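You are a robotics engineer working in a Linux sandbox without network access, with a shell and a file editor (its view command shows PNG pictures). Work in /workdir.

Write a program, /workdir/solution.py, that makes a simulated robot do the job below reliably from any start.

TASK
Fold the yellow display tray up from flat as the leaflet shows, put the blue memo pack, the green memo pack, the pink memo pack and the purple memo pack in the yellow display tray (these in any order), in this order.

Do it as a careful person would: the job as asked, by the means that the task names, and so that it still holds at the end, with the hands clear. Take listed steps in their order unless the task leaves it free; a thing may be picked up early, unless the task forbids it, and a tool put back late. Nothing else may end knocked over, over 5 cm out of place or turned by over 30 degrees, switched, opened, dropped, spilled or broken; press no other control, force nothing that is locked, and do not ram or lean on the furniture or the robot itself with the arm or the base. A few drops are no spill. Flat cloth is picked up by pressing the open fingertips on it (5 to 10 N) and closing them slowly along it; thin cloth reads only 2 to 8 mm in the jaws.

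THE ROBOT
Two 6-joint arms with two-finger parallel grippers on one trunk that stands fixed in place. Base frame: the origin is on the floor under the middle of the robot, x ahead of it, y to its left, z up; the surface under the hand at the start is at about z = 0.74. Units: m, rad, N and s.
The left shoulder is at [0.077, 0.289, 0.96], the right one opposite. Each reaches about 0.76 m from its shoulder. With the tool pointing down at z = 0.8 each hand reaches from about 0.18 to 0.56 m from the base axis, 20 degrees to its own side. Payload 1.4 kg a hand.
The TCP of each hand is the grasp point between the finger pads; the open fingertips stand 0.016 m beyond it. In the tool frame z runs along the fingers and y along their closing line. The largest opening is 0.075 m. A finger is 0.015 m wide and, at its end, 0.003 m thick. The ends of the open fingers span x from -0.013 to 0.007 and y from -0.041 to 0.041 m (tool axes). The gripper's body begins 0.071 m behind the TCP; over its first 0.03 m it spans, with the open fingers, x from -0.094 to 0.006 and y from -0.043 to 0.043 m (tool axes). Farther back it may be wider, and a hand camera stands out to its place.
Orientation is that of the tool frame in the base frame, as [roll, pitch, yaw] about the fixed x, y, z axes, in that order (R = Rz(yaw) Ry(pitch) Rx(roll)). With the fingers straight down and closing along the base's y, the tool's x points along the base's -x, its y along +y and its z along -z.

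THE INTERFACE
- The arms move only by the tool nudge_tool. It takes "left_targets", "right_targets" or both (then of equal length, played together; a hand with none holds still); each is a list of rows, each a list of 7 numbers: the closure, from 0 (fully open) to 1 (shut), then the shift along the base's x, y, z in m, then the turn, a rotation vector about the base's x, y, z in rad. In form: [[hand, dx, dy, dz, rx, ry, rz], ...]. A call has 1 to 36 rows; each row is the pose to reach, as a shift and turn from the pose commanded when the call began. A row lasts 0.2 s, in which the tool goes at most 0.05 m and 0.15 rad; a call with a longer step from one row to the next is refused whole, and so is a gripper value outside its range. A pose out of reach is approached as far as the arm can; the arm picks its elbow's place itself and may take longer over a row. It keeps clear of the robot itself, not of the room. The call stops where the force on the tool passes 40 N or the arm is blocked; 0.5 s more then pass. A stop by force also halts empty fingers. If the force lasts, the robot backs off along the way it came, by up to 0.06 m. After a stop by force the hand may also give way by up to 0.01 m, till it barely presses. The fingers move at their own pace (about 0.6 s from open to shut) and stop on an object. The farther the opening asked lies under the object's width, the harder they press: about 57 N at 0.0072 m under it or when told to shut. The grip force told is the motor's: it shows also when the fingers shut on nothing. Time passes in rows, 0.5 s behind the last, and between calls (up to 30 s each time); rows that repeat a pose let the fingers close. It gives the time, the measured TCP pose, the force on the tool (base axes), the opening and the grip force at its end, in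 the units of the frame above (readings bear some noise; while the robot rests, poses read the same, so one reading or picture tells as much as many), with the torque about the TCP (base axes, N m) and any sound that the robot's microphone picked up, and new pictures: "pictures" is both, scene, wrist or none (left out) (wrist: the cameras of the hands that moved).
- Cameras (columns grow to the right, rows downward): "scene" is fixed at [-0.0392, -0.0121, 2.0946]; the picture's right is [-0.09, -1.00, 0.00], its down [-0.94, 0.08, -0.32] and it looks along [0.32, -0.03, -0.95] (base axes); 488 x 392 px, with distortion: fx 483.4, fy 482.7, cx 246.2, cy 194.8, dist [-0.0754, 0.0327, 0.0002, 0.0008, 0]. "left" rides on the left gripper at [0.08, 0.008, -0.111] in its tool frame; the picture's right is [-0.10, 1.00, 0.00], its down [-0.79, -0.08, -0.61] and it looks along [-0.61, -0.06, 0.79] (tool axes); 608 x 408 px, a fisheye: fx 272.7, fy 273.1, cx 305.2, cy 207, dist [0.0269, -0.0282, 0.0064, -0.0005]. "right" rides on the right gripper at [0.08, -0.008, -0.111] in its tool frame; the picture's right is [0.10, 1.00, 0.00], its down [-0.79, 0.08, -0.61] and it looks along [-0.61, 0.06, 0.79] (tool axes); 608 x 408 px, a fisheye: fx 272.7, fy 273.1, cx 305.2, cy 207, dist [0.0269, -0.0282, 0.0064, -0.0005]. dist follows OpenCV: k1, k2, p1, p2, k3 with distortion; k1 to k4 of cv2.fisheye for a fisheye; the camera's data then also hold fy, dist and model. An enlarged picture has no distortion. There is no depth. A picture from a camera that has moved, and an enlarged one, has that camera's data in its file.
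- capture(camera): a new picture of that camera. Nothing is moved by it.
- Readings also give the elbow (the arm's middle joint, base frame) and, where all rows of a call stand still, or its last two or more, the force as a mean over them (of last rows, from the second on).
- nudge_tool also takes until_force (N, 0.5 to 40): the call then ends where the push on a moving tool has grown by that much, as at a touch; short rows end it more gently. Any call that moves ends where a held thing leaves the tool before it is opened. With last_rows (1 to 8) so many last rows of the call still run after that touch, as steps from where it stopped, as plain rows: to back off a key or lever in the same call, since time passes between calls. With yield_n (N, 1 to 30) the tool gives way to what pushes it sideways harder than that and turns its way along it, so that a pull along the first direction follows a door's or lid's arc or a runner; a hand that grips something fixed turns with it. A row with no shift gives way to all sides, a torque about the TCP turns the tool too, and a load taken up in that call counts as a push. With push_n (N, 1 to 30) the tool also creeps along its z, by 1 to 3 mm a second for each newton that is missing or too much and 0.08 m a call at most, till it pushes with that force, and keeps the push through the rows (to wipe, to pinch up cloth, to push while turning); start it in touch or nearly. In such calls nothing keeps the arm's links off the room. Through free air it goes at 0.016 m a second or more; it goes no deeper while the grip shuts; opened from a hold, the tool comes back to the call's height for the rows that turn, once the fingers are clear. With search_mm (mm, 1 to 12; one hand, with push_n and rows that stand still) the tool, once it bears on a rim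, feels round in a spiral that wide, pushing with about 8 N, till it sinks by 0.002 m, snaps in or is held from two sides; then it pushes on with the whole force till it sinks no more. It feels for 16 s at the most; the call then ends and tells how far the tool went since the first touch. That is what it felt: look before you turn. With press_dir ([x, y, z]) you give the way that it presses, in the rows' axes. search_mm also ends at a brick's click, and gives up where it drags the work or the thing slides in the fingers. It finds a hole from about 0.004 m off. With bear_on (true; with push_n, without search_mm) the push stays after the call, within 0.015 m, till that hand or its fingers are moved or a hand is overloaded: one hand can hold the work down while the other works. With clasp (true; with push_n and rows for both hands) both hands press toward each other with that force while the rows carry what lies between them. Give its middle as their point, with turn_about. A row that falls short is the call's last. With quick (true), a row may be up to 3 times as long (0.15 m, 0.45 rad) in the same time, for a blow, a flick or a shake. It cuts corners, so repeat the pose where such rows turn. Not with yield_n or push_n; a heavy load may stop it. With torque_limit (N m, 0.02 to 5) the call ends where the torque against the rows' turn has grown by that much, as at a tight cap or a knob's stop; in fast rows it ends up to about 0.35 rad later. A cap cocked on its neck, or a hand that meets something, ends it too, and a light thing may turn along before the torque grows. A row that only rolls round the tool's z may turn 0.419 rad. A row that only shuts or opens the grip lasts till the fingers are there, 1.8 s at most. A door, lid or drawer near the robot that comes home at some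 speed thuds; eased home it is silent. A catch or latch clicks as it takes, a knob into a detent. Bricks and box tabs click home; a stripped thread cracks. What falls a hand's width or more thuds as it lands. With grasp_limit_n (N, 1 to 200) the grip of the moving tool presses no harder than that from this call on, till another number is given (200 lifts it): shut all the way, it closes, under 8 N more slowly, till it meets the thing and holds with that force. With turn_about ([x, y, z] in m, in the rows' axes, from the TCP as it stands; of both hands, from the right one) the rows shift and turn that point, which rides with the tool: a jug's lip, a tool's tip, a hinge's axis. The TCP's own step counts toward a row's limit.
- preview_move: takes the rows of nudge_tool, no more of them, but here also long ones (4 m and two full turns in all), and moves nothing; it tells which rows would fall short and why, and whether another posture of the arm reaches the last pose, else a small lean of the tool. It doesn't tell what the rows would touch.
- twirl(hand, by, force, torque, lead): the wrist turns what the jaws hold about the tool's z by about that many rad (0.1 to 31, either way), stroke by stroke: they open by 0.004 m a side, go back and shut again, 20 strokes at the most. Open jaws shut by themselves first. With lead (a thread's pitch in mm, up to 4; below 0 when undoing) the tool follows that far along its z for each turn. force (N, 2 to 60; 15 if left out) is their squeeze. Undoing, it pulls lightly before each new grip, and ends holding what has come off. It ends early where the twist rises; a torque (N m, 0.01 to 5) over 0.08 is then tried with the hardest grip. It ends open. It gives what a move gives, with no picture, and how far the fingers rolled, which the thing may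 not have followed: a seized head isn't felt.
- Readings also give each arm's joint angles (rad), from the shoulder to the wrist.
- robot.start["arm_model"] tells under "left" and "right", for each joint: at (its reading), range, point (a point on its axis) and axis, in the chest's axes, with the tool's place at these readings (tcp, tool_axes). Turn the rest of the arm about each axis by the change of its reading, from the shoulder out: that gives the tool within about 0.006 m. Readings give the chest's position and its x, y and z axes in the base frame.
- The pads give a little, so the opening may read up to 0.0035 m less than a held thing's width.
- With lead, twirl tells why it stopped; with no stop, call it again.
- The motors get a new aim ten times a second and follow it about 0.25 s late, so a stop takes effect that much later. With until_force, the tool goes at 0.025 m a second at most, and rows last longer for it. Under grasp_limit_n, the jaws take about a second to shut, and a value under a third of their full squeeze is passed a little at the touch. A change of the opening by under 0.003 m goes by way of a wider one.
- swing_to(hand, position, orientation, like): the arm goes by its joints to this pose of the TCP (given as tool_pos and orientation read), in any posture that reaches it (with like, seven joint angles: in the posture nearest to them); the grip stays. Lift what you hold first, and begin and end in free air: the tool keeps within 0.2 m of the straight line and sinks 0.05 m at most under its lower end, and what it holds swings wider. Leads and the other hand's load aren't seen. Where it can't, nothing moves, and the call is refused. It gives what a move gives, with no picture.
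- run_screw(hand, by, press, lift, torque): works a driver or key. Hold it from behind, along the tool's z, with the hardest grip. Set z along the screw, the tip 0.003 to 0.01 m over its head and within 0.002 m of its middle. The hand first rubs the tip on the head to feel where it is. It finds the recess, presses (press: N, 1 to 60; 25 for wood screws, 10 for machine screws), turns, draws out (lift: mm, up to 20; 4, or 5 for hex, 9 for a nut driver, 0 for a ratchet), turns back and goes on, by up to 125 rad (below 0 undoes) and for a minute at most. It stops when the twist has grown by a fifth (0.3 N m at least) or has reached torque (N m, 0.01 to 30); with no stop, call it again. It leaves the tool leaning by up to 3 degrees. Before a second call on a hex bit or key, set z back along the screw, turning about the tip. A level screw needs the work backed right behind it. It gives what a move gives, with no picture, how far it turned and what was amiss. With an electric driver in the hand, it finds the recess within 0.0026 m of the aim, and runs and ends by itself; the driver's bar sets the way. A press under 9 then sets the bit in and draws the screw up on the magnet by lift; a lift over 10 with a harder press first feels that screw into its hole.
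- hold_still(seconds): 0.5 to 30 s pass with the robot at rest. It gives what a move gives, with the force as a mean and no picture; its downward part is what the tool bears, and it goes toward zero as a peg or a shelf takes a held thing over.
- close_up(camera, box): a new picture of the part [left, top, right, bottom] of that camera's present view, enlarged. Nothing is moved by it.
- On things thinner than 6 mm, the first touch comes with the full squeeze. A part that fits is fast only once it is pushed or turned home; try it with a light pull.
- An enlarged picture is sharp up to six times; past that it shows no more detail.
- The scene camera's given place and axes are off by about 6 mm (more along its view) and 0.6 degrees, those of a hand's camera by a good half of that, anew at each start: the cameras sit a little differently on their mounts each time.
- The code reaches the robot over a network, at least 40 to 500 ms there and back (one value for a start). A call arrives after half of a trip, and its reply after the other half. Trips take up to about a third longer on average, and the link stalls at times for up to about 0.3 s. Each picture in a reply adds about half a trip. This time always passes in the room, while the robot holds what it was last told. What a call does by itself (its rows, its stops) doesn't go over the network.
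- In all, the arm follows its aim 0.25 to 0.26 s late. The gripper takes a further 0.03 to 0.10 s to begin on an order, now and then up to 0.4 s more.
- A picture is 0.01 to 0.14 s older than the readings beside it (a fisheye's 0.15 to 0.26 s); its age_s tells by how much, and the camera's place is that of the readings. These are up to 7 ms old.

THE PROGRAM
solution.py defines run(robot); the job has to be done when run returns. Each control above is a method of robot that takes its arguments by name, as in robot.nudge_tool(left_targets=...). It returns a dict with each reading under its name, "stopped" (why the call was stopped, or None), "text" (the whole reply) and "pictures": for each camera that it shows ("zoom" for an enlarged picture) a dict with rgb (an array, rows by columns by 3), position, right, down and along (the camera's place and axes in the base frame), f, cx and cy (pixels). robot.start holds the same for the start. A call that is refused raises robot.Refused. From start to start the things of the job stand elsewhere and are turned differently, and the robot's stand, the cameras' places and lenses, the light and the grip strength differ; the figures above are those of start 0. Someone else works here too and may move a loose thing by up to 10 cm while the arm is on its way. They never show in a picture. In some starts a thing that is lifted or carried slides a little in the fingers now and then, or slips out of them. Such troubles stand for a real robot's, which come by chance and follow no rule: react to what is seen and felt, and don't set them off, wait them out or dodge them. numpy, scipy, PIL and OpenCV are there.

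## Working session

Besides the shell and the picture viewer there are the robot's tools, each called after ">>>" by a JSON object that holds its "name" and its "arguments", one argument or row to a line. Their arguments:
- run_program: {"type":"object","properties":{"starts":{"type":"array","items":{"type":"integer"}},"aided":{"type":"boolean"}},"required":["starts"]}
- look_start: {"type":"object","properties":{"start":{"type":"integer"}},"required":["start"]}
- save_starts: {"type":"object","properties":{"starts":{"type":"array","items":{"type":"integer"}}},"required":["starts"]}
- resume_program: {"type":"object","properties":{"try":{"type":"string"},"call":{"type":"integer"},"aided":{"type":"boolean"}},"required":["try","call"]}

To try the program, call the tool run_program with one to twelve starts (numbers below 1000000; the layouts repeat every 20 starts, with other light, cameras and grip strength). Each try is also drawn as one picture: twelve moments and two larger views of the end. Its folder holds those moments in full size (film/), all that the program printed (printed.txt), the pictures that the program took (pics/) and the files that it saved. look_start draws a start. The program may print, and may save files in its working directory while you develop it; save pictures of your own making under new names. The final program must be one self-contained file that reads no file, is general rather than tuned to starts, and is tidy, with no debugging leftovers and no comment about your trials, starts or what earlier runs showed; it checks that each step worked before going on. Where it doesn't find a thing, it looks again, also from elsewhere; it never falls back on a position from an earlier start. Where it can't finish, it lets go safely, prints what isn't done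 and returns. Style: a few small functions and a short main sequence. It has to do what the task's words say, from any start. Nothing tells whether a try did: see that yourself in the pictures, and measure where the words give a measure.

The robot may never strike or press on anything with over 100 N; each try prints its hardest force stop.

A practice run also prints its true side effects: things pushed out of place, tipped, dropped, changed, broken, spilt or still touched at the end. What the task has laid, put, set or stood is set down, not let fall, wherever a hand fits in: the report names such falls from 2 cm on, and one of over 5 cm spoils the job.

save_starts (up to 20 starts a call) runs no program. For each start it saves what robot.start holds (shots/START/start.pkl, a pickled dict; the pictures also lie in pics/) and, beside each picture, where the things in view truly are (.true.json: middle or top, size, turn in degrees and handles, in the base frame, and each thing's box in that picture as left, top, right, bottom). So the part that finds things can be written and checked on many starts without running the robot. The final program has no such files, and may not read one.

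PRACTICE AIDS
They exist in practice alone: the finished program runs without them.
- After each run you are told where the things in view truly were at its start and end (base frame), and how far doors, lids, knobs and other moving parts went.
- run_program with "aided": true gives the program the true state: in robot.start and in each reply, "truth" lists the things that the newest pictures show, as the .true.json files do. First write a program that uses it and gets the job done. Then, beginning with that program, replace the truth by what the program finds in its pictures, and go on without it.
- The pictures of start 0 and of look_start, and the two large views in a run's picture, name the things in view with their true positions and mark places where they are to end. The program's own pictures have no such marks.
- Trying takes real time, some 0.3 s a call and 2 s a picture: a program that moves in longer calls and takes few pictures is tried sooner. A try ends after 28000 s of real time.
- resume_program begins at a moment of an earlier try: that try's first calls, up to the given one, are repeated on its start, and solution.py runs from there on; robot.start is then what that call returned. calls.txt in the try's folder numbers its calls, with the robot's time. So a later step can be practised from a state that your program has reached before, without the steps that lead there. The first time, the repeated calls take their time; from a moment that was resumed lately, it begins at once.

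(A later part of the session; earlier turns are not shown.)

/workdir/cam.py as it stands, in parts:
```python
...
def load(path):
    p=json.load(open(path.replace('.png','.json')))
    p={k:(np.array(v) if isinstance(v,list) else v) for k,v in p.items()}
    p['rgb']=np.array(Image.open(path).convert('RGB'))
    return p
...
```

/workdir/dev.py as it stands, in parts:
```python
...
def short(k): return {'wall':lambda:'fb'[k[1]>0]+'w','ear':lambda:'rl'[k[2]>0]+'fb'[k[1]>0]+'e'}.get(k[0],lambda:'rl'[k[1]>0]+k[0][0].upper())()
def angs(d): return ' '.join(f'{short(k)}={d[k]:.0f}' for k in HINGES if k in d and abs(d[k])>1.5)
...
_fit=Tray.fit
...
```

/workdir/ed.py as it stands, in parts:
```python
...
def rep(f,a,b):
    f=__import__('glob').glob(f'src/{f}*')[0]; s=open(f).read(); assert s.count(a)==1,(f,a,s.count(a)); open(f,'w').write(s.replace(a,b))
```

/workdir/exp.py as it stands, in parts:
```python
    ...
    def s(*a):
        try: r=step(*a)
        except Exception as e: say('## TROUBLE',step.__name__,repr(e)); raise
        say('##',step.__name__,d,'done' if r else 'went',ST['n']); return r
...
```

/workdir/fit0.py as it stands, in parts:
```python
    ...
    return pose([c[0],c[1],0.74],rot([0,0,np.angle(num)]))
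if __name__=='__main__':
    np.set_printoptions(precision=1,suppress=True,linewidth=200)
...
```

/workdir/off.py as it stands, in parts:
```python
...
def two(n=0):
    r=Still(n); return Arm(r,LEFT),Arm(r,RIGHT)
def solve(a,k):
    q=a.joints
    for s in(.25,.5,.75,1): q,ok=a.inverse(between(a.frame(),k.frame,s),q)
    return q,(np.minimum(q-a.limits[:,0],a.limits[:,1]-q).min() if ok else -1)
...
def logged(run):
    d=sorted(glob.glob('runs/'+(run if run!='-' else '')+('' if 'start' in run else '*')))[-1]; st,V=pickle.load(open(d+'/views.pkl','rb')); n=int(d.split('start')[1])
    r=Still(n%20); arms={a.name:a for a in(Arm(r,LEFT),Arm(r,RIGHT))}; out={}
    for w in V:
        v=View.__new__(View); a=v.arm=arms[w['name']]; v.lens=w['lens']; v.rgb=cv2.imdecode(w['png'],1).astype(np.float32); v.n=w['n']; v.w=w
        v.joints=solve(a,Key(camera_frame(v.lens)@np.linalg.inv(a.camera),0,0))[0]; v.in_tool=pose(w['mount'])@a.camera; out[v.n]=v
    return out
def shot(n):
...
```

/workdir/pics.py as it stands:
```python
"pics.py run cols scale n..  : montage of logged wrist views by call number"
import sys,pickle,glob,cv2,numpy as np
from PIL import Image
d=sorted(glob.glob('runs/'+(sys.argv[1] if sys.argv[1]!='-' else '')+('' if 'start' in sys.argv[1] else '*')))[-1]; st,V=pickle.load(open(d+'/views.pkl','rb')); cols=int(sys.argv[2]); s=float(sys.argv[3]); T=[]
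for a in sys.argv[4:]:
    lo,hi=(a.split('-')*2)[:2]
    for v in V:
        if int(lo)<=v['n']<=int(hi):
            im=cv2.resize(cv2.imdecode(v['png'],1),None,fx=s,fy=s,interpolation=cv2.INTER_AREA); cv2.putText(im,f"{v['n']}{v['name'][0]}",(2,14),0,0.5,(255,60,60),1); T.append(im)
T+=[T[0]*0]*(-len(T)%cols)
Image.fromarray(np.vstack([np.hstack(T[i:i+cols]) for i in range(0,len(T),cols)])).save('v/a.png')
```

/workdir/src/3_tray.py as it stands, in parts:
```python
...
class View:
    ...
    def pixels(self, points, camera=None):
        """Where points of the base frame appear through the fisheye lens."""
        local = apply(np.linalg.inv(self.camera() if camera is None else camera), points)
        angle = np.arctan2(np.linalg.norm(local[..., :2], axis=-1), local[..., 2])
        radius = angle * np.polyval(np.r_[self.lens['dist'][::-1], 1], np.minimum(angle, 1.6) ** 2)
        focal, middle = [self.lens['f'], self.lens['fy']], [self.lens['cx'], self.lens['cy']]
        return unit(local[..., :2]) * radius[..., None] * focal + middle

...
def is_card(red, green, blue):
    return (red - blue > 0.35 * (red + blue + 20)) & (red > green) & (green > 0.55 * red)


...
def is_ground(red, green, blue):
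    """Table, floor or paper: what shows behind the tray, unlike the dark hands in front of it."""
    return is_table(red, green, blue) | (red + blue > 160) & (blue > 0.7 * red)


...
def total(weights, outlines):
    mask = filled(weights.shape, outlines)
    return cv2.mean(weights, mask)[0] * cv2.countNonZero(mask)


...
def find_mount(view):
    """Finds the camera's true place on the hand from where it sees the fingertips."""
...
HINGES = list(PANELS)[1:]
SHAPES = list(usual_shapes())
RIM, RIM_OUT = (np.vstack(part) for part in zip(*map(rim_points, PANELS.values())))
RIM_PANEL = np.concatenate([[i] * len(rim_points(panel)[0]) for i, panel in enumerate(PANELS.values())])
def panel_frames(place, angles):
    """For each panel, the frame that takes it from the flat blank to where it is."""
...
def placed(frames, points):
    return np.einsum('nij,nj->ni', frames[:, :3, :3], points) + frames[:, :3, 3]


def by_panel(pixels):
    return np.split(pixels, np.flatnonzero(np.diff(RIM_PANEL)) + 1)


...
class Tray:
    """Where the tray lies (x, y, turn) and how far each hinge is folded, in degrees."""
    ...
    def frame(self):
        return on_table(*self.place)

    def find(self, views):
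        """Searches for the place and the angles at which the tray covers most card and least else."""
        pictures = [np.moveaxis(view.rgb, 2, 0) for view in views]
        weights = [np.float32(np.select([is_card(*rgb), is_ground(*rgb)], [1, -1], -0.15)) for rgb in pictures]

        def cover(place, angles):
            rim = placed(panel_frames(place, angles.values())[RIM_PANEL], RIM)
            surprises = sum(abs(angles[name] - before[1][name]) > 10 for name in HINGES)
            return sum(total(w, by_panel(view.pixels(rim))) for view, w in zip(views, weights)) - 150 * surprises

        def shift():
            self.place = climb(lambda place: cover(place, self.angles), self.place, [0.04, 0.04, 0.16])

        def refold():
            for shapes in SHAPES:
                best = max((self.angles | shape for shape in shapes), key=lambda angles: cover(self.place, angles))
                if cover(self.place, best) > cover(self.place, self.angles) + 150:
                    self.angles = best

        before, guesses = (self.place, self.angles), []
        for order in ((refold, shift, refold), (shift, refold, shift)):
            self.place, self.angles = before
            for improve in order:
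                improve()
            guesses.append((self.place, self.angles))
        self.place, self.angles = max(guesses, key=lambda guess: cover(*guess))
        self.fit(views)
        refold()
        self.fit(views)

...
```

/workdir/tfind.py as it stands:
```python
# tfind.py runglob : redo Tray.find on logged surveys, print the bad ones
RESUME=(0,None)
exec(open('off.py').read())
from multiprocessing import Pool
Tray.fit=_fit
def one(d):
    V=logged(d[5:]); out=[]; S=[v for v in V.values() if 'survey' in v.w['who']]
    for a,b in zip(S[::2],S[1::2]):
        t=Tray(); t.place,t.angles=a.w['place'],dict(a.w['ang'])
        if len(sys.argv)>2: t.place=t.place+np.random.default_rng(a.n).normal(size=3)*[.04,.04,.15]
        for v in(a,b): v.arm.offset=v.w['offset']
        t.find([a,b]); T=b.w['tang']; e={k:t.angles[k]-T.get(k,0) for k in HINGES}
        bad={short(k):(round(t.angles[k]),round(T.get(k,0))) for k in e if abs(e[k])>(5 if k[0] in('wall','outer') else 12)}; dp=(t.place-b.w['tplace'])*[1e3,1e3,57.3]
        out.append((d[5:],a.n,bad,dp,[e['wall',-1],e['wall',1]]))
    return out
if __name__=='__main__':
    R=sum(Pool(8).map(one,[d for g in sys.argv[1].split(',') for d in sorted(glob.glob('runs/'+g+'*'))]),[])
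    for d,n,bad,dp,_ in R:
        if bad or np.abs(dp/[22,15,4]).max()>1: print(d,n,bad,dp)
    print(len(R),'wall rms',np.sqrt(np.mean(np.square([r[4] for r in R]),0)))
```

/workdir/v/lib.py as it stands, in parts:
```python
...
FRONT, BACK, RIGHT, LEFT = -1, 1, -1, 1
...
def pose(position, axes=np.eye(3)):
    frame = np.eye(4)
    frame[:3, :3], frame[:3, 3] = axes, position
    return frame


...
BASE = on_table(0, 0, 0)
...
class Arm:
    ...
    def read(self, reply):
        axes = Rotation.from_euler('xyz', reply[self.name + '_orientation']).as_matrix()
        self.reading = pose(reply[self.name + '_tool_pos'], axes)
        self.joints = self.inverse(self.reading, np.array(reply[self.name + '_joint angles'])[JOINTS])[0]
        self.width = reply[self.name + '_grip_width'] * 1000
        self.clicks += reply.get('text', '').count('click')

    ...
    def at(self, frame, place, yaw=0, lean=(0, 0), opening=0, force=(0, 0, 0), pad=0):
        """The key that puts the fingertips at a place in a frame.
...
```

View /workdir/v/a.png

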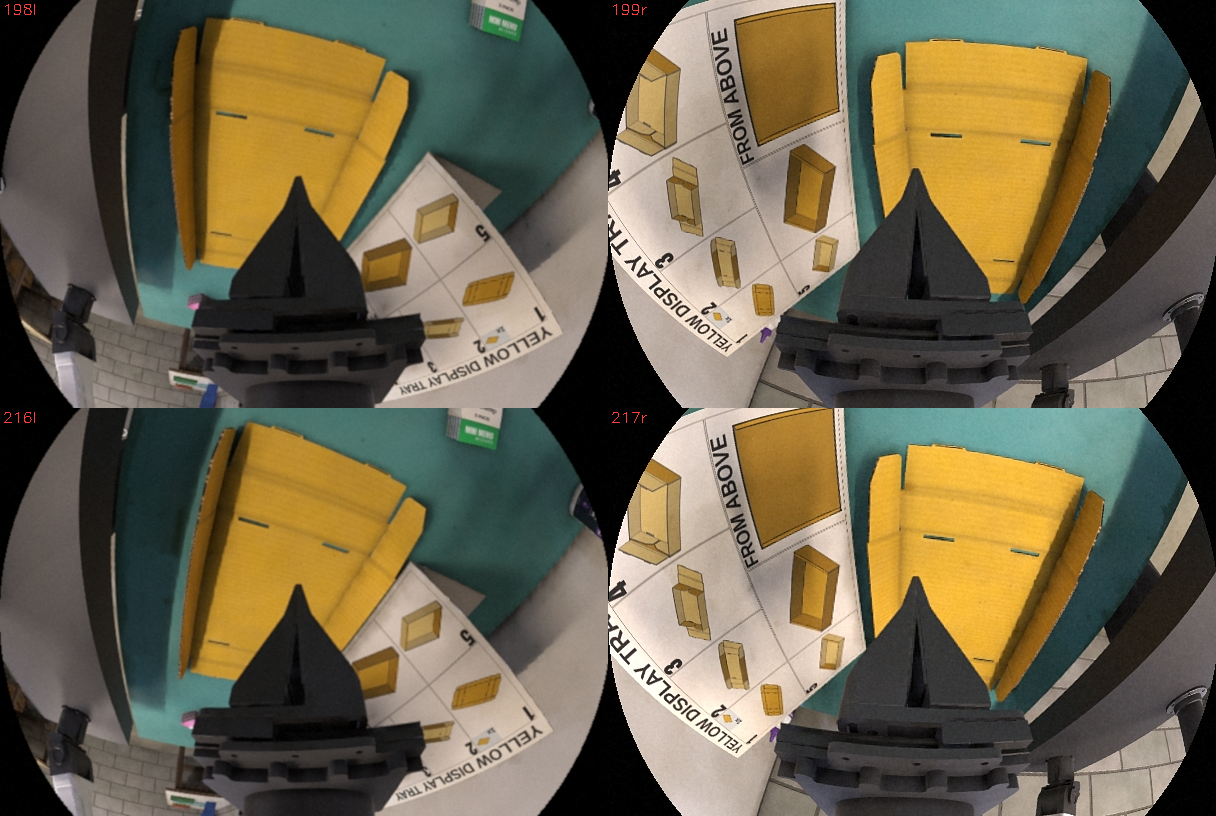

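```bash
cd /workdir && cat > t1.py <<'E'
RESUME=(0,None)
exec(open('off.py').read())
import time
V=logged('059_start33')
def fit(s,views,*a):
    b=(s.place*[1e3,1e3,57.3],angs(s.angles)); t=time.time(); e=_fit(s,views,*a); print('  ',b,'->',s.place*[1e3,1e3,57.3],angs(s.angles),len(e),(abs(e)<1).sum(),round(time.time()-t,2)); return e
Tray.fit=fit
for n in (157,198,216,229):
    a,b=V[n],V[n+1]; t=Tray(); t.place,t.angles=a.w['place'],dict(a.w['ang'])
    for v in(a,b): v.arm.offset=v.w['offset']
    print(n,t.place*[1e3,1e3,57.3],angs(t.angles),'T',a.w['tplace']*[1e3,1e3,57.3],angs(b.w['tang']),[np.degrees(v.arm.offset) for v in (a,b)])
    t.find([a,b])
    for ang in (20,50):
        t.angles={k:0. for k in HINGES}; t.angles['wall',-1]=78; t.angles['wall',1]=ang
        for v in(a,b): v.arm.offset=v.w['offset']
        t.fit([a,b])
E
OMP_NUM_THREADS=1 python3 t1.py; OMP_NUM_THREADS=1 python3 tfind.py 056,057,059 | cut -c1-170 | tail -40
```

```text
157 [371.7  -0.7   1.8] fw=80 rfe=-3 lfe=-7 T [367.   5.   4.] fw=77 rfe=-2 lfe=-2 bw=17 [array([-0. , -1.2, -0.5,  0.3,  1.8,  0.2]), array([ 0.1, -0.2,  0.1, -1.7,  0.9, -0. ])]
   (array([374.2,   4.3,   3.6]), 'fw=80 rfe=-3 lfe=-7') -> [363.8  -0.9   3.4] fw=80 rfe=-3 lfe=-2 451 371 0.15
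   (array([363.8,  -0.9,   3.4]), 'fw=80 rfe=-3 lfe=-2') -> [360.   -1.    3.4] fw=81 rfe=-3 lfe=-2 455 385 0.14
   (array([360. ,  -1. ,   3.4]), 'fw=78 bw=20') -> [368.2   0.2   2.7] fw=78 bw=20 444 400 0.14
   (array([368.2,   0.2,   2.7]), 'fw=78 bw=50') -> [373.7  -0.7   2.4] fw=79 bw=41 435 353 0.14
198 [367.    1.3   3.1] fw=76 rfe=-3 lfe=-2 bw=85 rbe=-12 lbe=-12 T [346. -10.  10.] fw=77 rfe=-2 lfe=-2 bw=51 [array([ 0.2, -0.9, -0.5,  0.5,  1.9,  0. ]), array([0.5, 0.3, 0.4, 0.1, 1.1, 0.6])]
   (array([342. , -11.2,   7.6]), 'fw=76 rfe=-3 lfe=-2 rbe=-12 lbe=-12') -> [343.1 -14.7   8.9] fw=79 rfe=-3 lfe=-2 rbe=-10 lbe=-10 460 388 0.14
   (array([343.1, -14.7,   8.9]), 'fw=79 rfe=-3 lfe=-2 rbe=-10 lbe=-10') -> [342.5 -14.7   9.1] fw=79 rfe=-3 lfe=-2 rbe=-9 lbe=-9 460 392 0.14
   (array([342.5, -14.7,   9.1]), 'fw=78 bw=20') -> [343.7 -14.6   8.6] fw=80 bw=22 419 369 0.14
   (array([343.7, -14.6,   8.6]), 'fw=78 bw=50') -> [343.9 -14.2   8.5] fw=77 bw=48 428 401 0.14
216 [360.   0.   0.] fw=77 rfe=-3 lfe=-2 rbe=-5 lbe=-6 T [369.  10.   3.] fw=77 rfe=-2 lfe=-2 bw=51 [array([ 0.1,  0.1, -0.1, -0. , -0.5,  0.9]), array([1.3, 0.7, 0.5, 0.9, 3.4, 0.6])]
   (array([355. ,  -2.5,   1.1]), 'fw=85 rfe=-3 lfe=-2 rbe=-5 lbe=-6') -> [356.5   2.6   1.6] fw=81 rfe=-3 lfe=-2 rbe=-5 lbe=-7 436 369 0.14
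   (array([356.5,   2.6,   1.6]), 'fw=81 rfe=-3 lfe=-2 rbe=-5 lbe=-7') -> [356.8   3.4   1.6] fw=80 rfe=-3 lfe=-2 rbe=-5 lbe=-7 437 381 0.14
   (array([356.8,   3.4,   1.6]), 'fw=78 bw=20') -> [359.5   5.2   1.6] fw=84 bw=21 417 353 0.14
   (array([359.5,   5.2,   1.6]), 'fw=78 bw=50') -> [363.8   5.6   1.7] fw=81 bw=50 421 374 0.14
229 [365.6   6.    2.3] fw=76 rfe=-3 lfe=-2 rbe=-9 lbe=-7 T [369.  10.   3.] fw=77 rfe=-2 lfe=-2 bw=50 [array([ 0.9, -0.8, -0.4, -0.1,  2.9, -0.6]), array([ 0.2, -0.5, -0.4,  1.1, -0.2,  0.5])]
   (array([368.1,  -1.5,   4.6]), 'fw=76 rfe=-3 lfe=-2 rbe=-9 lbe=-7') -> [365.5   3.7   3. ] fw=79 rfe=-3 lfe=-2 rbe=-9 lbe=-7 448 371 0.15
   (array([365.5,   3.7,   3. ]), 'fw=79 rfe=-3 lfe=-2 rbe=-9 lbe=-7') -> [364.2   4.3   3.2] fw=79 rfe=-3 lfe=-2 rbe=-9 lbe=-7 450 368 0.15
   (array([364.2,   4.3,   3.2]), 'fw=78 bw=20') -> [366.6   5.9   2.1] fw=79 bw=22 432 375 0.14
   (array([366.6,   5.9,   2.1]), 'fw=78 bw=50') -> [370.7   6.    2. ] fw=77 bw=49 430 398 0.14
056_start4 124 {'bw': (0, 20)} [-28.4  -6.   -1.4]
056_start4 157 {} [-23.9  -3.1  -1.5]
056_start4 251 {'rO': (23, 5), 'rT': (0, 32)} [-11.5  -7.9  -1.5]
056_start4 267 {'fw': (79, 86), 'rO': (23, 4), 'rT': (0, 34)} [-6.3 -6.5 -2.5]
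056_start4 283 {'fw': (78, 86), 'rO': (23, 4), 'rT': (0, 34)} [-4.3 -6.6 -3. ]
056_start4 299 {'fw': (78, 86), 'rO': (23, 4), 'rT': (0, 35)} [-4.  -6.9 -3.8]
056_start4 315 {'fw': (80, 86), 'rO': (24, 4), 'rT': (0, 35)} [-8.7 -9.3 -2.4]
056_start4 331 {'rO': (26, 5), 'rT': (0, 37)} [ -9.9 -10.1  -2.9]
056_start4 347 {'fw': (80, 86), 'rO': (26, 4), 'rT': (0, 37)} [ -7.2 -11.4  -2.7]
056_start8 18 {} [1.  2.6 4.1]
056_start8 36 {} [8.  2.6 4.2]
057_start13 2 {} [-282.2  -35.1   -6.8]
057_start13 18 {} [-281.6  -35.9   -6.7]
057_start13 34 {} [-281.7  -35.6   -6.6]
057_start14 2 {'fw': (56, 0)} [-5.3 -3.7  1.5]
057_start17 2 {} [-315.1  -91.5  -28. ]
057_start17 18 {} [-313.8  -90.6  -27.5]
057_start17 34 {} [-313.5  -90.   -27.4]
057_start17 217 {'fw': (84, 76)} [ 7.  -4.4 -0.7]
057_start17 238 {'fw': (85, 76)} [ 9.1 -2.9 -1.2]
057_start19 186 {'fw': (85, 73)} [ -0.8 -10.8  -2.4]
057_start19 208 {'fw': (86, 73)} [-0.4 -8.9 -2.5]
059_start24 335 {} [-11.2  -7.4  -4. ]
059_start24 351 {} [-12.9  -7.4  -4.3]
059_start24 371 {} [-13.1  -8.9  -4.6]
059_start24 394 {} [-11.6  -7.9  -4.3]
059_start33 157 {'bw': (0, 17)} [-7.  -6.  -0.6]
059_start33 198 {'bw': (0, 51)} [-3.5 -4.7 -0.9]
059_start33 216 {'bw': (0, 51)} [-12.2  -6.6  -1.4]
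059_start33 229 {'bw': (0, 50)} [-4.8 -5.7  0.2]
059_start33 242 {'bw': (0, 50)} [-6.9 -4.2 -0.1]
059_start33 255 {'bw': (0, 50)} [-5.3 -4.   0.7]
059_start33 273 {'fw': (83, 77), 'bw': (0, 50)} [-18.3  -4.4  -0.5]
059_start33 294 {'fw': (82, 77), 'bw': (0, 51), 'rbe': (-10, 2)} [-15.5  -5.4  -0.8]
059_start33 307 {'bw': (0, 51), 'rbe': (-17, 2)} [-7.  -6.   0.6]
059_start33 320 {'bw': (0, 51), 'rbe': (-17, 2)} [-10.5  -3.2   0.1]
059_start33 333 {'bw': (0, 51), 'rbe': (-19, 2)} [-5.8 -3.3  1.5]
059_start33 346 {'bw': (0, 51), 'rbe': (-18, 2)} [-8.3 -1.5  0.9]
059_start33 359 {'bw': (0, 51), 'rbe': (-20, 2)} [-7.7 -2.1  1.6]
355 wall rms [3.5 9.4]
```

```bash
cd /workdir && head -3 runs/057_start13/log.txt | cut -c1-200; head -3 runs/057_start17/log.txt | cut -c1-200; head -3 runs/057_start14/log.txt | cut -c1-200; diff old/src057/3_tray.py src/3_tray.py; python3 pics.py 057_start13 2 0.8 2 3; cp v/a.png v/b.png; python3 pics.py 057_start14 2 0.8 2 3; python3 -c "
from PIL import Image; import numpy as np
Image.fromarray(np.vstack([np.array(Image.open('v/'+n+'.png')) for n in 'ba'])).save('v/a.png')"
```

```text
  LIMIT survey:541 (0.05, 'right', 4, 0)
1 survey:541 L[-22 170 168] e[-1 -0 -2] F[3 -2 1] w75.0 R[78 -172 168] e[-2 -2 -2] F[-6 -3 -1] w75.0 T[629 -56 3] z132 t0 
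   fit [2, 3] l 473 472 d [-6.4 -0.4 3.5] [345 -91 -4] off [0.2 -0.4 -0.4 -1.1 1.2 0.2] dr [-0 -1 -0 -0 0 -1]
1 survey:541 L[-21 169 167] e[-1 -1 -3] F[3 -4 1] w75.0 R[79 -168 168] e[-1 2 -2] F[-5 -2 -3] w75.0 T[624 -29 8] z132 t0 
   fit [2, 3] l 376 372 d [-3.7 -7.8 0.3] [307 -123 -20] off [-0.2 0.1 -0.2 -0.6 1.6 1.3] dr [-0 -3 1 -0 1 -1]
   fit [2, 3] l 379 377 d [0.1 -0.2 0.7] [309 -121 -20] off [-0.5 0.1 -0.2 -0.3 1.7 1.4] dr [-0 -3 1 -0 1 -1]
1 survey:541 L[-20 169 168] e[-0 -1 -2] F[3 -3 0] w74.9 R[78 -171 168] e[-2 -1 -2] F[-4 -2 -1] w74.9 T[366 -47 4] 
   fit [2, 3] l 545 508 d [-13.7 -0.2 6 ] [368 -48 5] lfe=-11 off [0.3 -0.8 -0.5 -1.2 -0.1 1.4] dr [-0 -1 -0 1 1 0]
   fit [2, 3] l 545 531 d [-3.4 -0.6 -0.2] [372 -49 4] lfe=-7 off [0.6 -0.8 -0.4 -1.8 0.4 1 ] dr [-0 -1 -0 1 1 0]
221c221,222
<         self.place = self.home = np.array([0.35, 0, 0])        # at its home both hands reach all of it
---
>         self.place = np.array([0.35, 0, 0])
>         self.home = np.array([0.36, 0, 0])        # where both hands reach all of it
223c224
<         self.locked = set()                                    # the ends whose tabs have clicked
---
>         self.locked = set()                       # the ends whose tabs have clicked
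```

View /workdir/v/a.png

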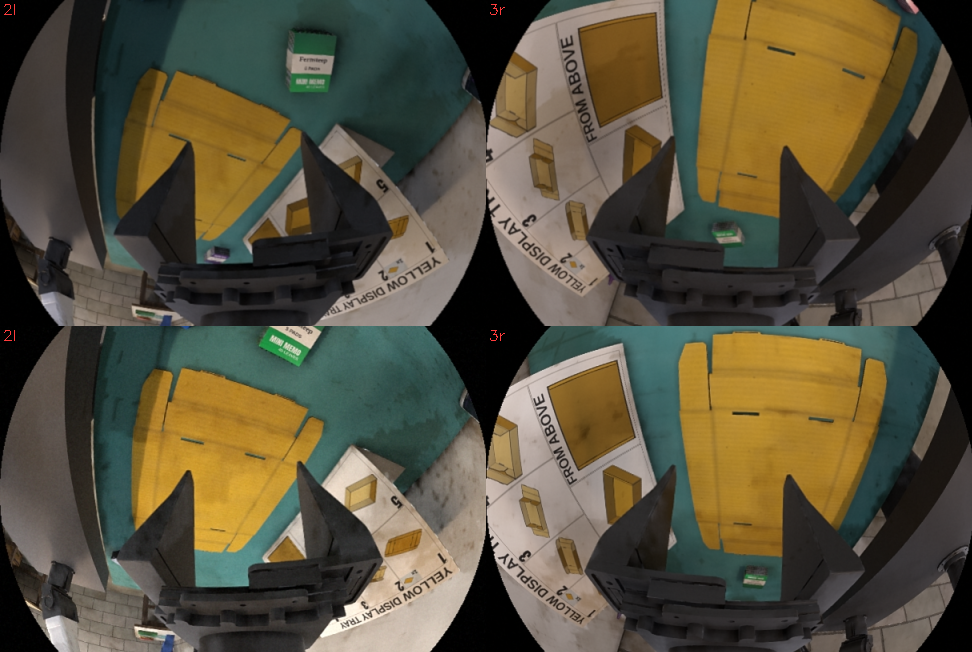

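```bash
cd /workdir && cat ed.py && cat > e.py <<'E'
from ed import *
rep('3','''    def find(self, views):
        """Searches for the place and the angles at which the tray covers most card and least else."""''','''    def find(self, views, folds):
        """Searches for the place and, among the folds, the angles at which the tray covers most card and least else."""''')
rep('3','for shapes in SHAPES:','for shapes in folds:')
E
PYTHONPATH=. python3 e.py; cat > tfind.py <<'E'
# tfind.py runglob : redo Tray.find on logged surveys, print the bad ones
RESUME=(0,None)
exec(open('off.py').read())
from multiprocessing import Pool
def ff(s,*a): ST['e']=_fit(s,*a); return ST['e']
Tray.fit=ff
def one(d):
    V=logged(d[5:]); out=[]; S=[v for v in V.values() if 'survey' in v.w['who']]; base=None
    for v in S[:2]: v.in_tool=pose([w for w in V.values() if w.arm is v.arm][-1].w['mount'])@v.arm.camera
    for a,b in zip(S[::2],S[1::2]):
        t=Tray(); t.place,t.angles=a.w['place'],dict(a.w['ang'])
        if len(sys.argv)>2: t.place=t.place+np.random.default_rng(a.n).normal(size=3)*[.04,.04,.15]
        for i,v in enumerate((a,b)): v.arm.offset=base[i] if base else v.w['offset']
        t.find([a,b],SHAPES if base else []); T=b.w['tang']; e={k:t.angles[k]-T.get(k,0) for k in HINGES}
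        base=base or [a.arm.offset,b.arm.offset]
        bad={short(k):(round(t.angles[k]),round(T.get(k,0))) for k in e if abs(e[k])>(6 if k[0] in('wall','outer') else 12)}; dp=(t.place-b.w['tplace'])*[1e3,1e3,57.3]*(b.w['tplace'][0]<.55)
        out.append((d[5:],a.n,bad,dp,[e['wall',-1],e['wall',1]],np.degrees(np.r_[a.arm.offset-base[0],b.arm.offset-base[1]]),(abs(ST['e'])<1).mean()))
    return out
if __name__=='__main__':
    R=sum(Pool(8).map(one,[d for g in sys.argv[1].split(',') for d in sorted(glob.glob('runs/'+g+'*'))]),[])
    for d,n,bad,dp,_,_,q in R:
        if bad or np.abs(dp/[18,15,4.5]).max()>1: print(d,n,bad,dp,round(q,2))
    print(len(R),'wall rms',np.sqrt(np.mean(np.square([r[4] for r in R]),0)),'place',np.sqrt(np.mean(np.square([r[3] for r in R]),0)),'off',np.sqrt(np.mean(np.square([r[5] for r in R]),0))*10,'q',np.percentile([r[6] for r in R],[2,10,50])*100)
E
OMP_NUM_THREADS=1 python3 tfind.py 056,057,059 | cut -c1-220 | tail -40
```

```text
def sub(f,a,b):
    s=open(f).read(); assert s.count(a)==1,(f,a,s.count(a)); open(f,'w').write(s.replace(a,b))
def func(f,name,new):
    "replace top-level def/class"
    import re
    s=open(f).read(); m=re.search(r'^(def|class) '+name+r'\b.*?(?=^\S|\Z)',s,re.S|re.M); assert m,name
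    open(f,'w').write(s[:m.start()]+(new.strip('\n')+'\n\n\n' if new.strip() else '')+s[m.end():])
def rep(f,a,b):
    f=__import__('glob').glob(f'src/{f}*')[0]; s=open(f).read(); assert s.count(a)==1,(f,a,s.count(a)); open(f,'w').write(s.replace(a,b))
056_start2 219 {'rO': (25, 7), 'rT': (0, 30)} [-2.3 -5.  -1.3] 0.72
056_start2 235 {'rO': (22, 4), 'rT': (0, 30)} [-1.9 -6.5 -1.4] 0.76
056_start2 251 {'rO': (22, 5), 'rT': (0, 30), 'lT': (82, 94)} [ 2.3 -4.  -2.5] 0.75
056_start2 267 {'rO': (23, 6), 'rT': (0, 31)} [ 1.2 -6.2 -2.6] 0.76
056_start2 283 {'rO': (22, 4), 'rT': (0, 31), 'lT': (80, 94)} [ 1.3 -4.8 -2.8] 0.78
056_start2 299 {'rO': (23, 5), 'rT': (0, 31), 'lT': (80, 94)} [ 0.2 -4.6 -2.1] 0.71
056_start4 18 {} [-19.8  -2.5  -2.7] 0.99
056_start4 34 {} [-19.1  -1.6  -2.6] 0.97
056_start4 50 {} [-19.1  -1.5  -2.6] 0.97
056_start4 124 {} [-18.1  -4.2  -2.2] 0.94
056_start4 251 {'rO': (23, 5), 'rT': (0, 32)} [-15.6  -5.5  -2.1] 0.73
056_start4 267 {'rO': (24, 4), 'rT': (0, 34)} [-13.5  -5.4  -2.6] 0.7
056_start4 283 {'fw': (79, 86), 'rO': (23, 4), 'rT': (0, 34)} [-8.3 -2.1 -3.3] 0.76
056_start4 299 {'rO': (24, 4), 'rT': (0, 35)} [-10.1  -4.5  -3.6] 0.73
056_start4 315 {'rO': (25, 4), 'rT': (0, 35)} [-14.6  -5.6  -2.1] 0.7
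056_start4 331 {'rO': (31, 5), 'rT': (0, 37)} [-14.4 -15.3  -3.1] 0.75
056_start4 347 {'rO': (30, 4), 'rT': (0, 37)} [-14.  -16.3  -2.4] 0.72
056_start5 98 {'bw': (0, 9)} [-14.   -3.9   0.5] 0.9
057_start17 217 {'fw': (84, 76)} [ 6.4 -1.1 -1.7] 0.78
057_start17 238 {'fw': (85, 76)} [ 7.8  0.8 -2. ] 0.81
057_start19 186 {'fw': (85, 73)} [-1.1 -5.8 -3. ] 0.78
057_start19 208 {'fw': (86, 73)} [ 2.1 -1.2 -2.4] 0.79
057_start4 18 {} [-19.1  -1.5  -2.6] 0.98
057_start4 34 {} [-18.9  -1.6  -2.6] 0.98
057_start4 50 {} [-19.   -1.6  -2.6] 0.98
059_start24 20 {} [-18.9  -0.7  -2.8] 0.99
059_start24 36 {} [-18.5  -1.   -2.9] 0.98
059_start24 52 {} [-18.7  -1.   -2.9] 0.98
059_start24 394 {} [-8.8 16.   1.9] 0.73
059_start33 198 {'bw': (0, 51)} [ 5.7 -3.4  0.1] 0.84
059_start33 229 {'bw': (0, 50)} [ 3.3 -9.  -0.8] 0.84
059_start33 255 {'bw': (0, 50)} [ 2.4 -9.2 -0.9] 0.83
059_start33 273 {'bw': (19, 50)} [ 3.6 -7.7 -1.8] 0.87
059_start33 294 {'bw': (42, 51)} [ 5.7 -3.3 -1.5] 0.92
059_start33 307 {'bw': (0, 51), 'rbe': (-16, 2)} [ 0.4 -9.3 -0.8] 0.85
059_start33 320 {'bw': (0, 51), 'rbe': (-18, 2)} [-5.6 -3.  -0.2] 0.82
059_start33 333 {'bw': (0, 51), 'rbe': (-18, 2)} [-0.1 -8.7 -1. ] 0.79
059_start33 346 {'bw': (0, 51), 'rbe': (-19, 2)} [-4.9 -2.2  0.2] 0.82
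059_start33 359 {'bw': (0, 51), 'rbe': (-19, 2)} [ 0.3 -8.4 -0.4] 0.79
355 wall rms [1.6 7.9] place [8.8 3.7 1.7] off [5.1 2.5 1.8 6.4 8.4 4.9 4.5 2.3 2.1 4.9 6.3 9.8] q [72.9 75.8 84.3]
```

```bash
cd /workdir && cat > t1.py <<'E'
RESUME=(0,None)
exec(open('off.py').read())
from PIL import Image
Tray.fit=_fit
V=logged('059_start33')
a,b=V[198],V[199]; t=Tray(); t.place=np.array([.35,-.013,.17]); t.angles['wall',-1]=77; t.angles['wall',1]=50
for v,w in((a,20),(b,21)): v.arm.offset=V[w].w['offset']; print(np.degrees(v.arm.offset))
e=t.fit([a,b]); print(t.place*[1e3,1e3,57.3],angs(t.angles),len(e),(abs(e)<1).sum(),[np.degrees(v.arm.offset) for v in(a,b)])
ims=[]
for v in(a,b):
    rgb=np.moveaxis(v.rgb,2,0); w=np.float32(np.select([is_card(*rgb), is_ground(*rgb)], [1, -1], -0.15)); im=np.uint8(np.dstack([w*100+120]*3)).copy()
    for ang,c in((0,(255,0,0)),(50,(0,0,255))):
        A=t.angles|{('wall',1):ang}; rim=placed(panel_frames(t.place,A.values())[RIM_PANEL],RIM); o=by_panel(v.pixels(rim)); print(ang,total(w,o))
        cv2.polylines(im,[x.round().astype(np.int32) for x in o],1,c,1)
    ims.append(im)
Image.fromarray(np.hstack(ims)).save('v/a.png')
E
OMP_NUM_THREADS=1 python3 t1.py
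```

```text
[ 0.  -1.2 -1.   0.1  2.   0.1]
[ 0.4 -0.3  0.1 -1.7  1.4  0.3]
[351.4 -12.9   9.1] fw=76 bw=48 428 403 [array([ 0.2, -1.1, -1. ,  0.1,  1.8,  0.6]), array([ 0.7, -0.2,  0.2, -1.3,  1.1,  0.5])]
0 40994.79996788502
50 41302.09996634722
0 40041.199954867356
50 40468.34995511174
```

View /workdir/v/a.png

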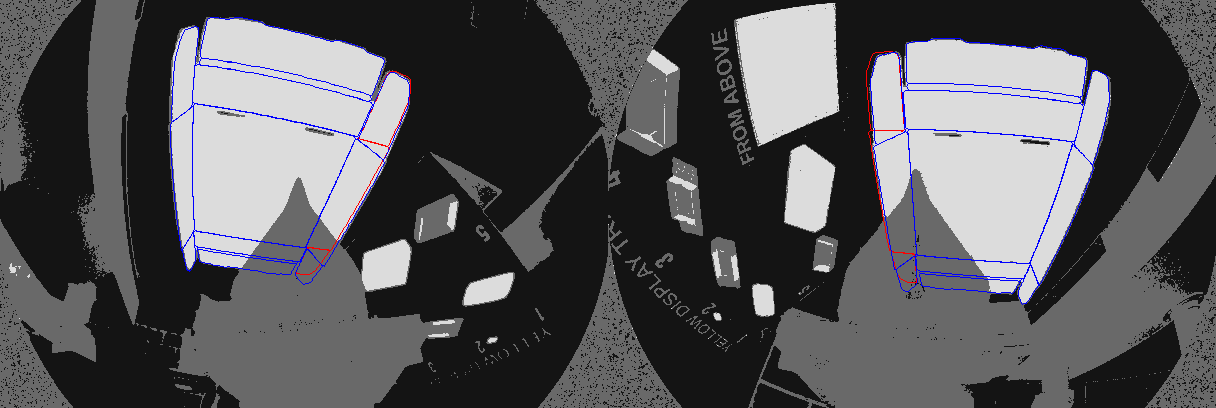

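```bash
cd /workdir && cat > t1.py <<'E'
RESUME=(0,None)
exec(open('off.py').read())
L,R=two(0)
for a,P in((R,[((430,-170,170),90,(-5,-5)),((450,-170,170),105,(-5,-5)),((450,-170,160),110,(-5,-5)),((460,-170,160),105,(-5,-5)),((450,-170,150),105,(0,-5)),((440,-170,160),120,(-3,-5)),((450,-190,160),115,(-3,-3))]),(L,[((330,-170,170),60,(-5,-5)),((310,-170,170),60,(-5,-5)),((310,-170,160),55,(-5,-5))])):
  for p in P:
    k=a.at(BASE,*p); q,m=solve(a,k); print(a.name,p,round(m,2),np.degrees(q),(k.frame@a.camera)[:3,3]*1e3-[0,0,740])
print(np.degrees(R.limits).T)
E
python3 t1.py; cat > e.py <<'E'
from ed import *
rep('3','''            surprises = sum(abs(angles[name] - before[1][name]) > 10 for name in HINGES)
            return sum(total(w, by_panel(view.pixels(rim))) for view, w in zip(views, weights)) - 150 * surprises''','''            surprise = sum(abs(angles[name] - before[1][name]) for name in HINGES)
            return sum(total(w, by_panel(view.pixels(rim))) for view, w in zip(views, weights)) - 8 * surprise''')
E
PYTHONPATH=. python3 e.py; OMP_NUM_THREADS=1 python3 tfind.py 056,057,059 | grep -v "'rT': (0, 3\| {} " | cut -c1-220 | tail -40
```

```text
right ((430, -170, 170), 90, (-5, -5)) 0.45 [ 24.3  24.5  86.4  62.4  87.5 -65.6] [ 427.2 -258.5  290.3]
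right ((450, -170, 170), 105, (-5, -5)) 0.44 [ 23.6  26.1  84.4  62.9  87.4 -81.3] [ 467.  -253.8  292.4]
right ((450, -170, 160), 110, (-5, -5)) 0.48 [ 23.7  25.6  87.6  60.2  87.4 -86.2] [ 473.2 -251.1  283.2]
right ((460, -170, 160), 105, (-5, -5)) 0.46 [ 23.   28.5  83.1  61.8  87.4 -81.8] [ 477.  -253.8  282.4]
right ((450, -170, 150), 105, (0, -5)) 0.38 [ 22.7  31.5  80.4  66.2  85.4 -82.2] [ 477.9 -253.7  270.5]
right ((440, -170, 160), 120, (-3, -5)) 0.38 [ 23.9  23.6  90.4  61.3  86.6 -96. ] [ 479.2 -244.2  283.5]
right ((450, -190, 160), 115, (-3, -3)) 0.43 [ 21.5  25.6  87.5  63.   88.3 -93.5] [ 483.5 -263.6  285.5]
left ((330, -170, 170), 60, (-5, -5)) 0.53 [ 29.1   8.9 106.5  57.8  88.1 -30.8] [286.3 252.2 285.6]
left ((310, -170, 170), 60, (-5, -5)) 0.54 [ 30.9   5.2 110.7  57.3  88.3 -29. ] [266.3 252.2 285.6]
left ((310, -170, 160), 55, (-5, -5)) 0.57 [ 30.2   6.1 112.   55.1  88.2 -24.7] [260.2 249.  275.3]
[[-148.  -88.    2.  -88.    2. -118.]
 [ 173.  118.  175.   88.  178.  118.]]
056_start2 203 {'rO': (22, 6), 'rT': (0, 27)} [-3.1 -6.5 -1.7] 0.73
056_start5 98 {'bw': (0, 9)} [-14.   -3.9   0.5] 0.9
057_start17 217 {'fw': (84, 76)} [ 6.4 -1.1 -1.7] 0.78
057_start17 238 {'fw': (85, 76)} [ 8.1  0.8 -2.1] 0.79
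057_start19 186 {'fw': (85, 73)} [-1.1 -5.8 -3. ] 0.78
057_start19 208 {'fw': (86, 73)} [ 2.2 -1.4 -2.4] 0.79
059_start33 198 {'bw': (0, 51)} [ 5.7 -3.4  0.1] 0.84
059_start33 229 {'bw': (0, 50)} [ 3.3 -9.  -0.8] 0.84
059_start33 255 {'bw': (0, 50)} [ 2.4 -9.2 -0.9] 0.83
059_start33 273 {'bw': (19, 50)} [ 3.6 -7.7 -1.8] 0.87
059_start33 294 {'bw': (42, 51)} [ 5.7 -3.3 -1.5] 0.92
059_start33 307 {'bw': (0, 51), 'rbe': (-16, 2)} [ 0.4 -9.3 -0.8] 0.85
059_start33 320 {'bw': (0, 51), 'rbe': (-18, 2)} [-5.6 -3.  -0.2] 0.82
059_start33 333 {'bw': (0, 51), 'rbe': (-18, 2)} [-0.1 -8.7 -1. ] 0.79
059_start33 346 {'bw': (0, 51), 'rbe': (-19, 2)} [-4.9 -2.2  0.2] 0.82
059_start33 359 {'bw': (0, 51), 'rbe': (-19, 2)} [ 0.3 -8.4 -0.4] 0.79
355 wall rms [1.6 7.9] place [8.8 3.7 1.7] off [5.1 2.6 1.8 6.4 8.4 4.9 4.5 2.3 2.1 5.  6.3 9.8] q [72.9 75.8 84.3]
```

```bash
cd /workdir && cat > e.py <<'E'
from ed import *
rep('3','''        before, guesses = (self.place, self.angles), []
''','''        def match(place, angles):
            self.place, self.angles = place, angles
            for view, offset in zip(views, offsets):
                view.arm.offset = offset
            self.fit(views)
            return (np.abs(self.fit(views)) < 1).mean()

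        before, offsets, guesses = (self.place, self.angles), [view.arm.offset for view in views], []
''')
rep('3','''        refold()
        self.fit(views)

''','''        refold()
        guesses = [(self.place, self.angles)]
        guesses += [(self.place, self.angles | {('wall', wall): angle}) for wall in (FRONT, BACK) for angle in (20, 50)
                    if folds and self.angles['wall', wall] < angle - 10]
        match(*max(guesses, key=lambda guess: match(*guess)))

''')
E
PYTHONPATH=. python3 e.py; OMP_NUM_THREADS=1 python3 tfind.py 056,057,059 | grep -v "'rT': (0, 3\| {} " | cut -c1-220 | tail -40;  OMP_NUM_THREADS=1 python3 tfind.py 057,059 1 | grep -v "'rT': (0, 3" | cut -c1-220 | tail -30
```

```text
Shell command timed out.
Tool interaction exceeded 880.0 seconds.
```

```bash

```

```text
(no output)
```

```bash
cd /workdir; nproc; pkill -f tfind.py; sed -n '/def find(self/,/def fit/p' src/3_tray.py; ls -t /tmp/bash_jobs.$UID | head -3; for j in $(ls -t /tmp/bash_jobs.$UID | head -3); do tail -20 /tmp/bash_jobs.$UID/$j/stdout | grep start | cut -c1-200; done
```

```text
2
    def find(self, views, folds):
        """Searches for the place and, among the folds, the angles at which the tray covers most card and least else."""
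        pictures = [np.moveaxis(view.rgb, 2, 0) for view in views]
        weights = [np.float32(np.select([is_card(*rgb), is_ground(*rgb)], [1, -1], -0.15)) for rgb in pictures]

        def cover(place, angles):
            rim = placed(panel_frames(place, angles.values())[RIM_PANEL], RIM)
            surprise = sum(abs(angles[name] - before[1][name]) for name in HINGES)
            return sum(total(w, by_panel(view.pixels(rim))) for view, w in zip(views, weights)) - 8 * surprise

        def shift():
            self.place = climb(lambda place: cover(place, self.angles), self.place, [0.04, 0.04, 0.16])

        def refold():
            for shapes in folds:
                best = max((self.angles | shape for shape in shapes), key=lambda angles: cover(self.place, angles))
                if cover(self.place, best) > cover(self.place, self.angles) + 150:
                    self.angles = best

        def match(place, angles):
            self.place, self.angles = place, angles
            for view, offset in zip(views, offsets):
                view.arm.offset = offset
            self.fit(views)
            return (np.abs(self.fit(views)) < 1).mean()

        before, offsets, guesses = (self.place, self.angles), [view.arm.offset for view in views], []
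        for order in ((refold, shift, refold), (shift, refold, shift)):
            self.place, self.angles = before
            for improve in order:
                improve()
            guesses.append((self.place, self.angles))
        self.place, self.angles = max(guesses, key=lambda guess: cover(*guess))
        self.fit(views)
        refold()
        guesses = [(self.place, self.angles)]
        guesses += [(self.place, self.angles | {('wall', wall): angle}) for wall in (FRONT, BACK) for angle in (20, 50)
                    if folds and self.angles['wall', wall] < angle - 10]
        match(*max(guesses, key=lambda guess: match(*guess)))

    def fit(self, views, reaches=(24, 16, 10, 6, 3, 3)):
8c1de0fc41b1
1c96835f5c26
056_start2 203 {'rO': (22, 6), 'rT': (0, 27)} [-3.2 -8.  -2.1] 0.71
056_start4 34 {'bw': (7, 0)} [-16.9  -2.3  -3.1] 0.99
056_start4 50 {'bw': (7, 0)} [-17.1  -2.1  -3. ] 0.99
057_start17 217 {'fw': (85, 76)} [ 6.3 -0.6 -1.8] 0.79
057_start17 238 {'fw': (86, 76)} [ 9.6  2.  -2.3] 0.77
057_start19 186 {'fw': (85, 73)} [-1.4 -6.6 -3.6] 0.78
057_start19 208 {'fw': (87, 73)} [ 2.7 -1.9 -3.1] 0.79
057_start4 18 {'bw': (8, 0)} [-16.5  -2.1  -3. ] 0.99
057_start4 50 {'bw': (7, 0)} [-17.4  -2.2  -3.1] 1.0
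059_start24 20 {'bw': (7, 0)} [-17.2  -1.1  -3.3] 0.99
059_start33 294 {'bw': (44, 51)} [ 6.  -3.5 -1.5] 0.93
059_start33 307 {'bw': (44, 51)} [ 8.4 -7.5 -2.1] 0.93
```

```bash
cd /workdir && cat > e.py <<'E'
from ed import *
rep('3','''        guesses = [(self.place, self.angles)]
        guesses += [(self.place, self.angles | {('wall', wall): angle}) for wall in (FRONT, BACK) for angle in (20, 50)
                    if folds and self.angles['wall', wall] < angle - 10]
        match(*max(guesses, key=lambda guess: match(*guess)))

''','''        self.choose(views, [{('wall', wall): angle} for wall in (FRONT, BACK) for angle in (20, 50)
                            if folds and self.angles['wall', wall] < angle - 10])

    def choose(self, views, doubts):
        """Fits the tray as it is thought to be, unless it fits clearly better with one of the other angles."""
        def match(doubt):
            self.place, self.angles = place, angles | doubt
            for view, offset in zip(views, offsets):
                view.arm.offset = offset
            self.fit(views)
            return (np.abs(self.fit(views)) < 1).mean() - 0.02 * len(doubt)

        place, angles, offsets = self.place, self.angles, [view.arm.offset for view in views]
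        match(max([{}] + doubts, key=match) if doubts else {})

''')
rep('3','''        def match(place, angles):
            self.place, self.angles = place, angles
            for view, offset in zip(views, offsets):
                view.arm.offset = offset
            self.fit(views)
            return (np.abs(self.fit(views)) < 1).mean()

        before, offsets, guesses = (self.place, self.angles), [view.arm.offset for view in views], []
''','''        before, guesses = (self.place, self.angles), []
''')
E
PYTHONPATH=. python3 e.py; cat > t1.py <<'E'
import pickle,glob,re,numpy as np
np.set_printoptions(precision=1,suppress=True)
for d in sorted(glob.glob('runs/05[679]*')):
    st,V=pickle.load(open(d+'/views.pkl','rb')); M={v['name']:v['mount']*1e3 for v in V}
    L=open(d+'/log.txt').read().split('\n')
    z=[]
    for i,l in enumerate(L):
        if ('lift_wall' in l and 'fit' in L[i-1] and 'lift_wall' in L[i+1]) or ('hold_floor' in l and 'fit' in L[i-1]):
            m=re.search(r' (\w)\w+:\d+ ([LR])\[\S+ \S+ (\S+)\] e\[.*?\] F\[\S+ \S+ (\S+)\]',l); z.append(f'{m[1]}{m[2]}{m[3]}/{m[4]}')
    print(d[5:],M['left'],M['right'],*z)
E
timeout 200 python3 t1.py
```

```text
056_start11 [ 1.   5.7 -1.8] [0.5 1.  4.2] hL39/2 hL-1/22 lR3/11
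056_start2 [0. 0. 0.] [2.6 0.3 0.7] hL39/1 hL1/23 lR5/15 lR1/10
056_start4 [0. 0. 0.] [-5.5 -0.5  2.8] hL38/1 hL1/24 lR2/12 lR2/11 hL39/2 hL1/24 lR0/9 hL36/2 hL-2/25 lR4/8
056_start5 [-3.3 -3.  -0.1] [-5.3  0.4  4.5] hL39/2 hL0/23 lR4/13 hL37/2 hL-1/25 lR2/8
056_start8 [-0.2  1.  -3.4] [2.6 3.4 2. ] hL38/1 hL1/24 lR2/12 lR-0/10
056_start9 [0. 0. 0.] [0. 0. 0.] hL39/2 hL-2/23 lR-1/6 lR-0/10 hL36/2 hL-2/24 lR-1/10
057_start13 [0. 0. 0.] [0. 0. 0.] hL40/3 hL1/25 lR3/15 hL37/1 hL1/28 hL38/1 hL1/26 hL38/2 hL1/26 lR3/17 lR-1/9
057_start14 [ 1.8  1.2 -3.2] [ 1.5 -0.3  5.4] hL41/1 hL1/23 lR5/14 lR1/9
057_start15 [ 2.   2.4 -1.6] [0. 0. 0.] hL40/2 hL0/25 lR5/15
057_start16 [-1.5 -2.5  5.3] [ 2.5 -0.8  1.3] hL37/2 hL0/22 lR5/16 lR4/11
057_start17 [0. 0. 0.] [0. 0. 0.] hL38/2 hL-2/22 lR0/11 lR-1/7
057_start19 [ 2.7  1.8 -7.8] [ 1.9  0.6 -4.5] hL41/2 hL-0/23 lR3/12 lR1/7
057_start2 [0. 0. 0.] [1.  1.3 3.3] hL39/2 hL1/24 lR6/12
057_start4 [0. 0. 0.] [-5.5 -0.5  2.8] hL40/2 hL2/24 lR1/9 lR2/9 hL39/2 hL1/24 lR3/11 hL40/2 hL0/23 lR3/9 hL33/2 hL0/26 lR2/10 hL36/1 hL1/26 lR1/10
059_start24 [0. 0. 0.] [-5.   5.7  4.5] hR1/22 lL0/14 lL1/15
059_start26 [0. 0. 0.] [-1.   1.3  2.5] hR1/23 lL5/20 lL4/15 hL0/27 lR2/12
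059_start29 [-2.4 -0.9  3.4] [0.8 0.3 1.4] hR-0/24 lL3/20 lL3/14
059_start33 [-0.6  0.9  3.9] [0. 0. 0.] hR-1/25 lL9/28 hL6/27 lR2/20 lR-1/10 hR-4/23 lL11/18 hL5/23 lR3/13
059_start37 [0. 0. 0.] [0. 0. 0.] hR-1/23 lL-3/11 lL-2/11
059_start38 [0. 0. 0.] [ 2.3 -1.2 -2.1] hR3/27 lL3/16 lL1/13
```

```bash
cd /workdir && cat > t1.py <<'E'
RESUME=(0,None)
exec(open('off.py').read())
fail=0
for n in range(60):
    V,T=shot(n)
    for v in V: find_mount(v); fail+=not v.arm.mount.any()
    if n in(11,2,4,5,8,9,13,14,15,16,17,19,24,26,29,33,37,38) or not all(v.arm.mount.any() for v in V): print(n,[v.arm.mount*1e3 for v in V])
print(fail)
E
OMP_NUM_THREADS=1 timeout 300 python3 t1.py | sed 's/array//g'
```

```text
1 [([0., 0., 0.]), ([-0.5,  1.3,  0.1])]
2 [([0., 0., 0.]), ([ 3.3, -0.1, -0.3])]
3 [([0., 0., 0.]), ([ 0.3, -5.2, -2. ])]
4 [([ 0.6,  1. , -2.8]), ([-5.6, -0.7,  2.6])]
5 [([-2.7, -3.5, -2. ]), ([-5.2,  0.7,  3.3])]
6 [([0., 0., 0.]), ([-4. ,  4.8,  4.4])]
8 [([-1. ,  1.2, -4.3]), ([1.9, 4. , 3.7])]
9 [([-2.2, -3. ,  4.7]), ([-3.4, -2.5,  3.6])]
11 [([0., 0., 0.]), ([0.3, 0.7, 3.9])]
12 [([ 0.6,  2.4, -0.5]), ([0., 0., 0.])]
13 [([-1.3, -1.4, -1.3]), ([0., 0., 0.])]
14 [([ 1.9,  1.1, -3.6]), ([ 2.2, -0.1,  4.8])]
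15 [([ 1.7,  2.2, -1.3]), ([ 0.2, -0. , -1.5])]
16 [([-1.7, -2.4,  4. ]), ([ 0.7, -0.1,  2.8])]
17 [([2.9, 2.4, 0.9]), ([-0.8,  2.7,  4.8])]
19 [([ 2.6,  2. , -6.6]), ([ 1.7,  1. , -4.4])]
22 [([0., 0., 0.]), ([-0.8,  1.8,  8.7])]
23 [([0., 0., 0.]), ([-1.8, -1. ,  3.3])]
24 [([0., 0., 0.]), ([-4.3,  4.6,  3.1])]
26 [([ 2.9, -1.4, -0.2]), ([-1.3,  1.3,  3.4])]
29 [([-2.3, -0.9,  3.6]), ([ 1.8,  0.5, -0.7])]
31 [([0., 0., 0.]), ([0.3, 0.5, 3.9])]
33 [([0., 0., 0.]), ([0., 0., 0.])]
34 [([ 1.5,  4.4, -4.5]), ([0., 0., 0.])]
35 [([0., 0., 0.]), ([-1.9, -3.7,  1. ])]
37 [([-1.2,  0.3,  3.2]), ([1.5, 0.4, 1.7])]
38 [([ 2.3, -1.9, -0.6]), ([ 3.2, -0.6, -2.8])]
41 [([-1.1, -0.1, -3.2]), ([0., 0., 0.])]
42 [([0., 0., 0.]), ([ 2.7, -1.2, -6.7])]
43 [([0., 0., 0.]), ([ 1.2,  0. , -3. ])]
46 [([0., 0., 0.]), ([-2.1, -3.2, -0. ])]
47 [([1.1, 1.8, 1.2]), ([0., 0., 0.])]
50 [([-3.3,  1.7,  4. ]), ([0., 0., 0.])]
53 [([-5.7,  0.6,  2.2]), ([0., 0., 0.])]
59 [([ 2.6,  3.6, -2.5]), ([0., 0., 0.])]
23
```

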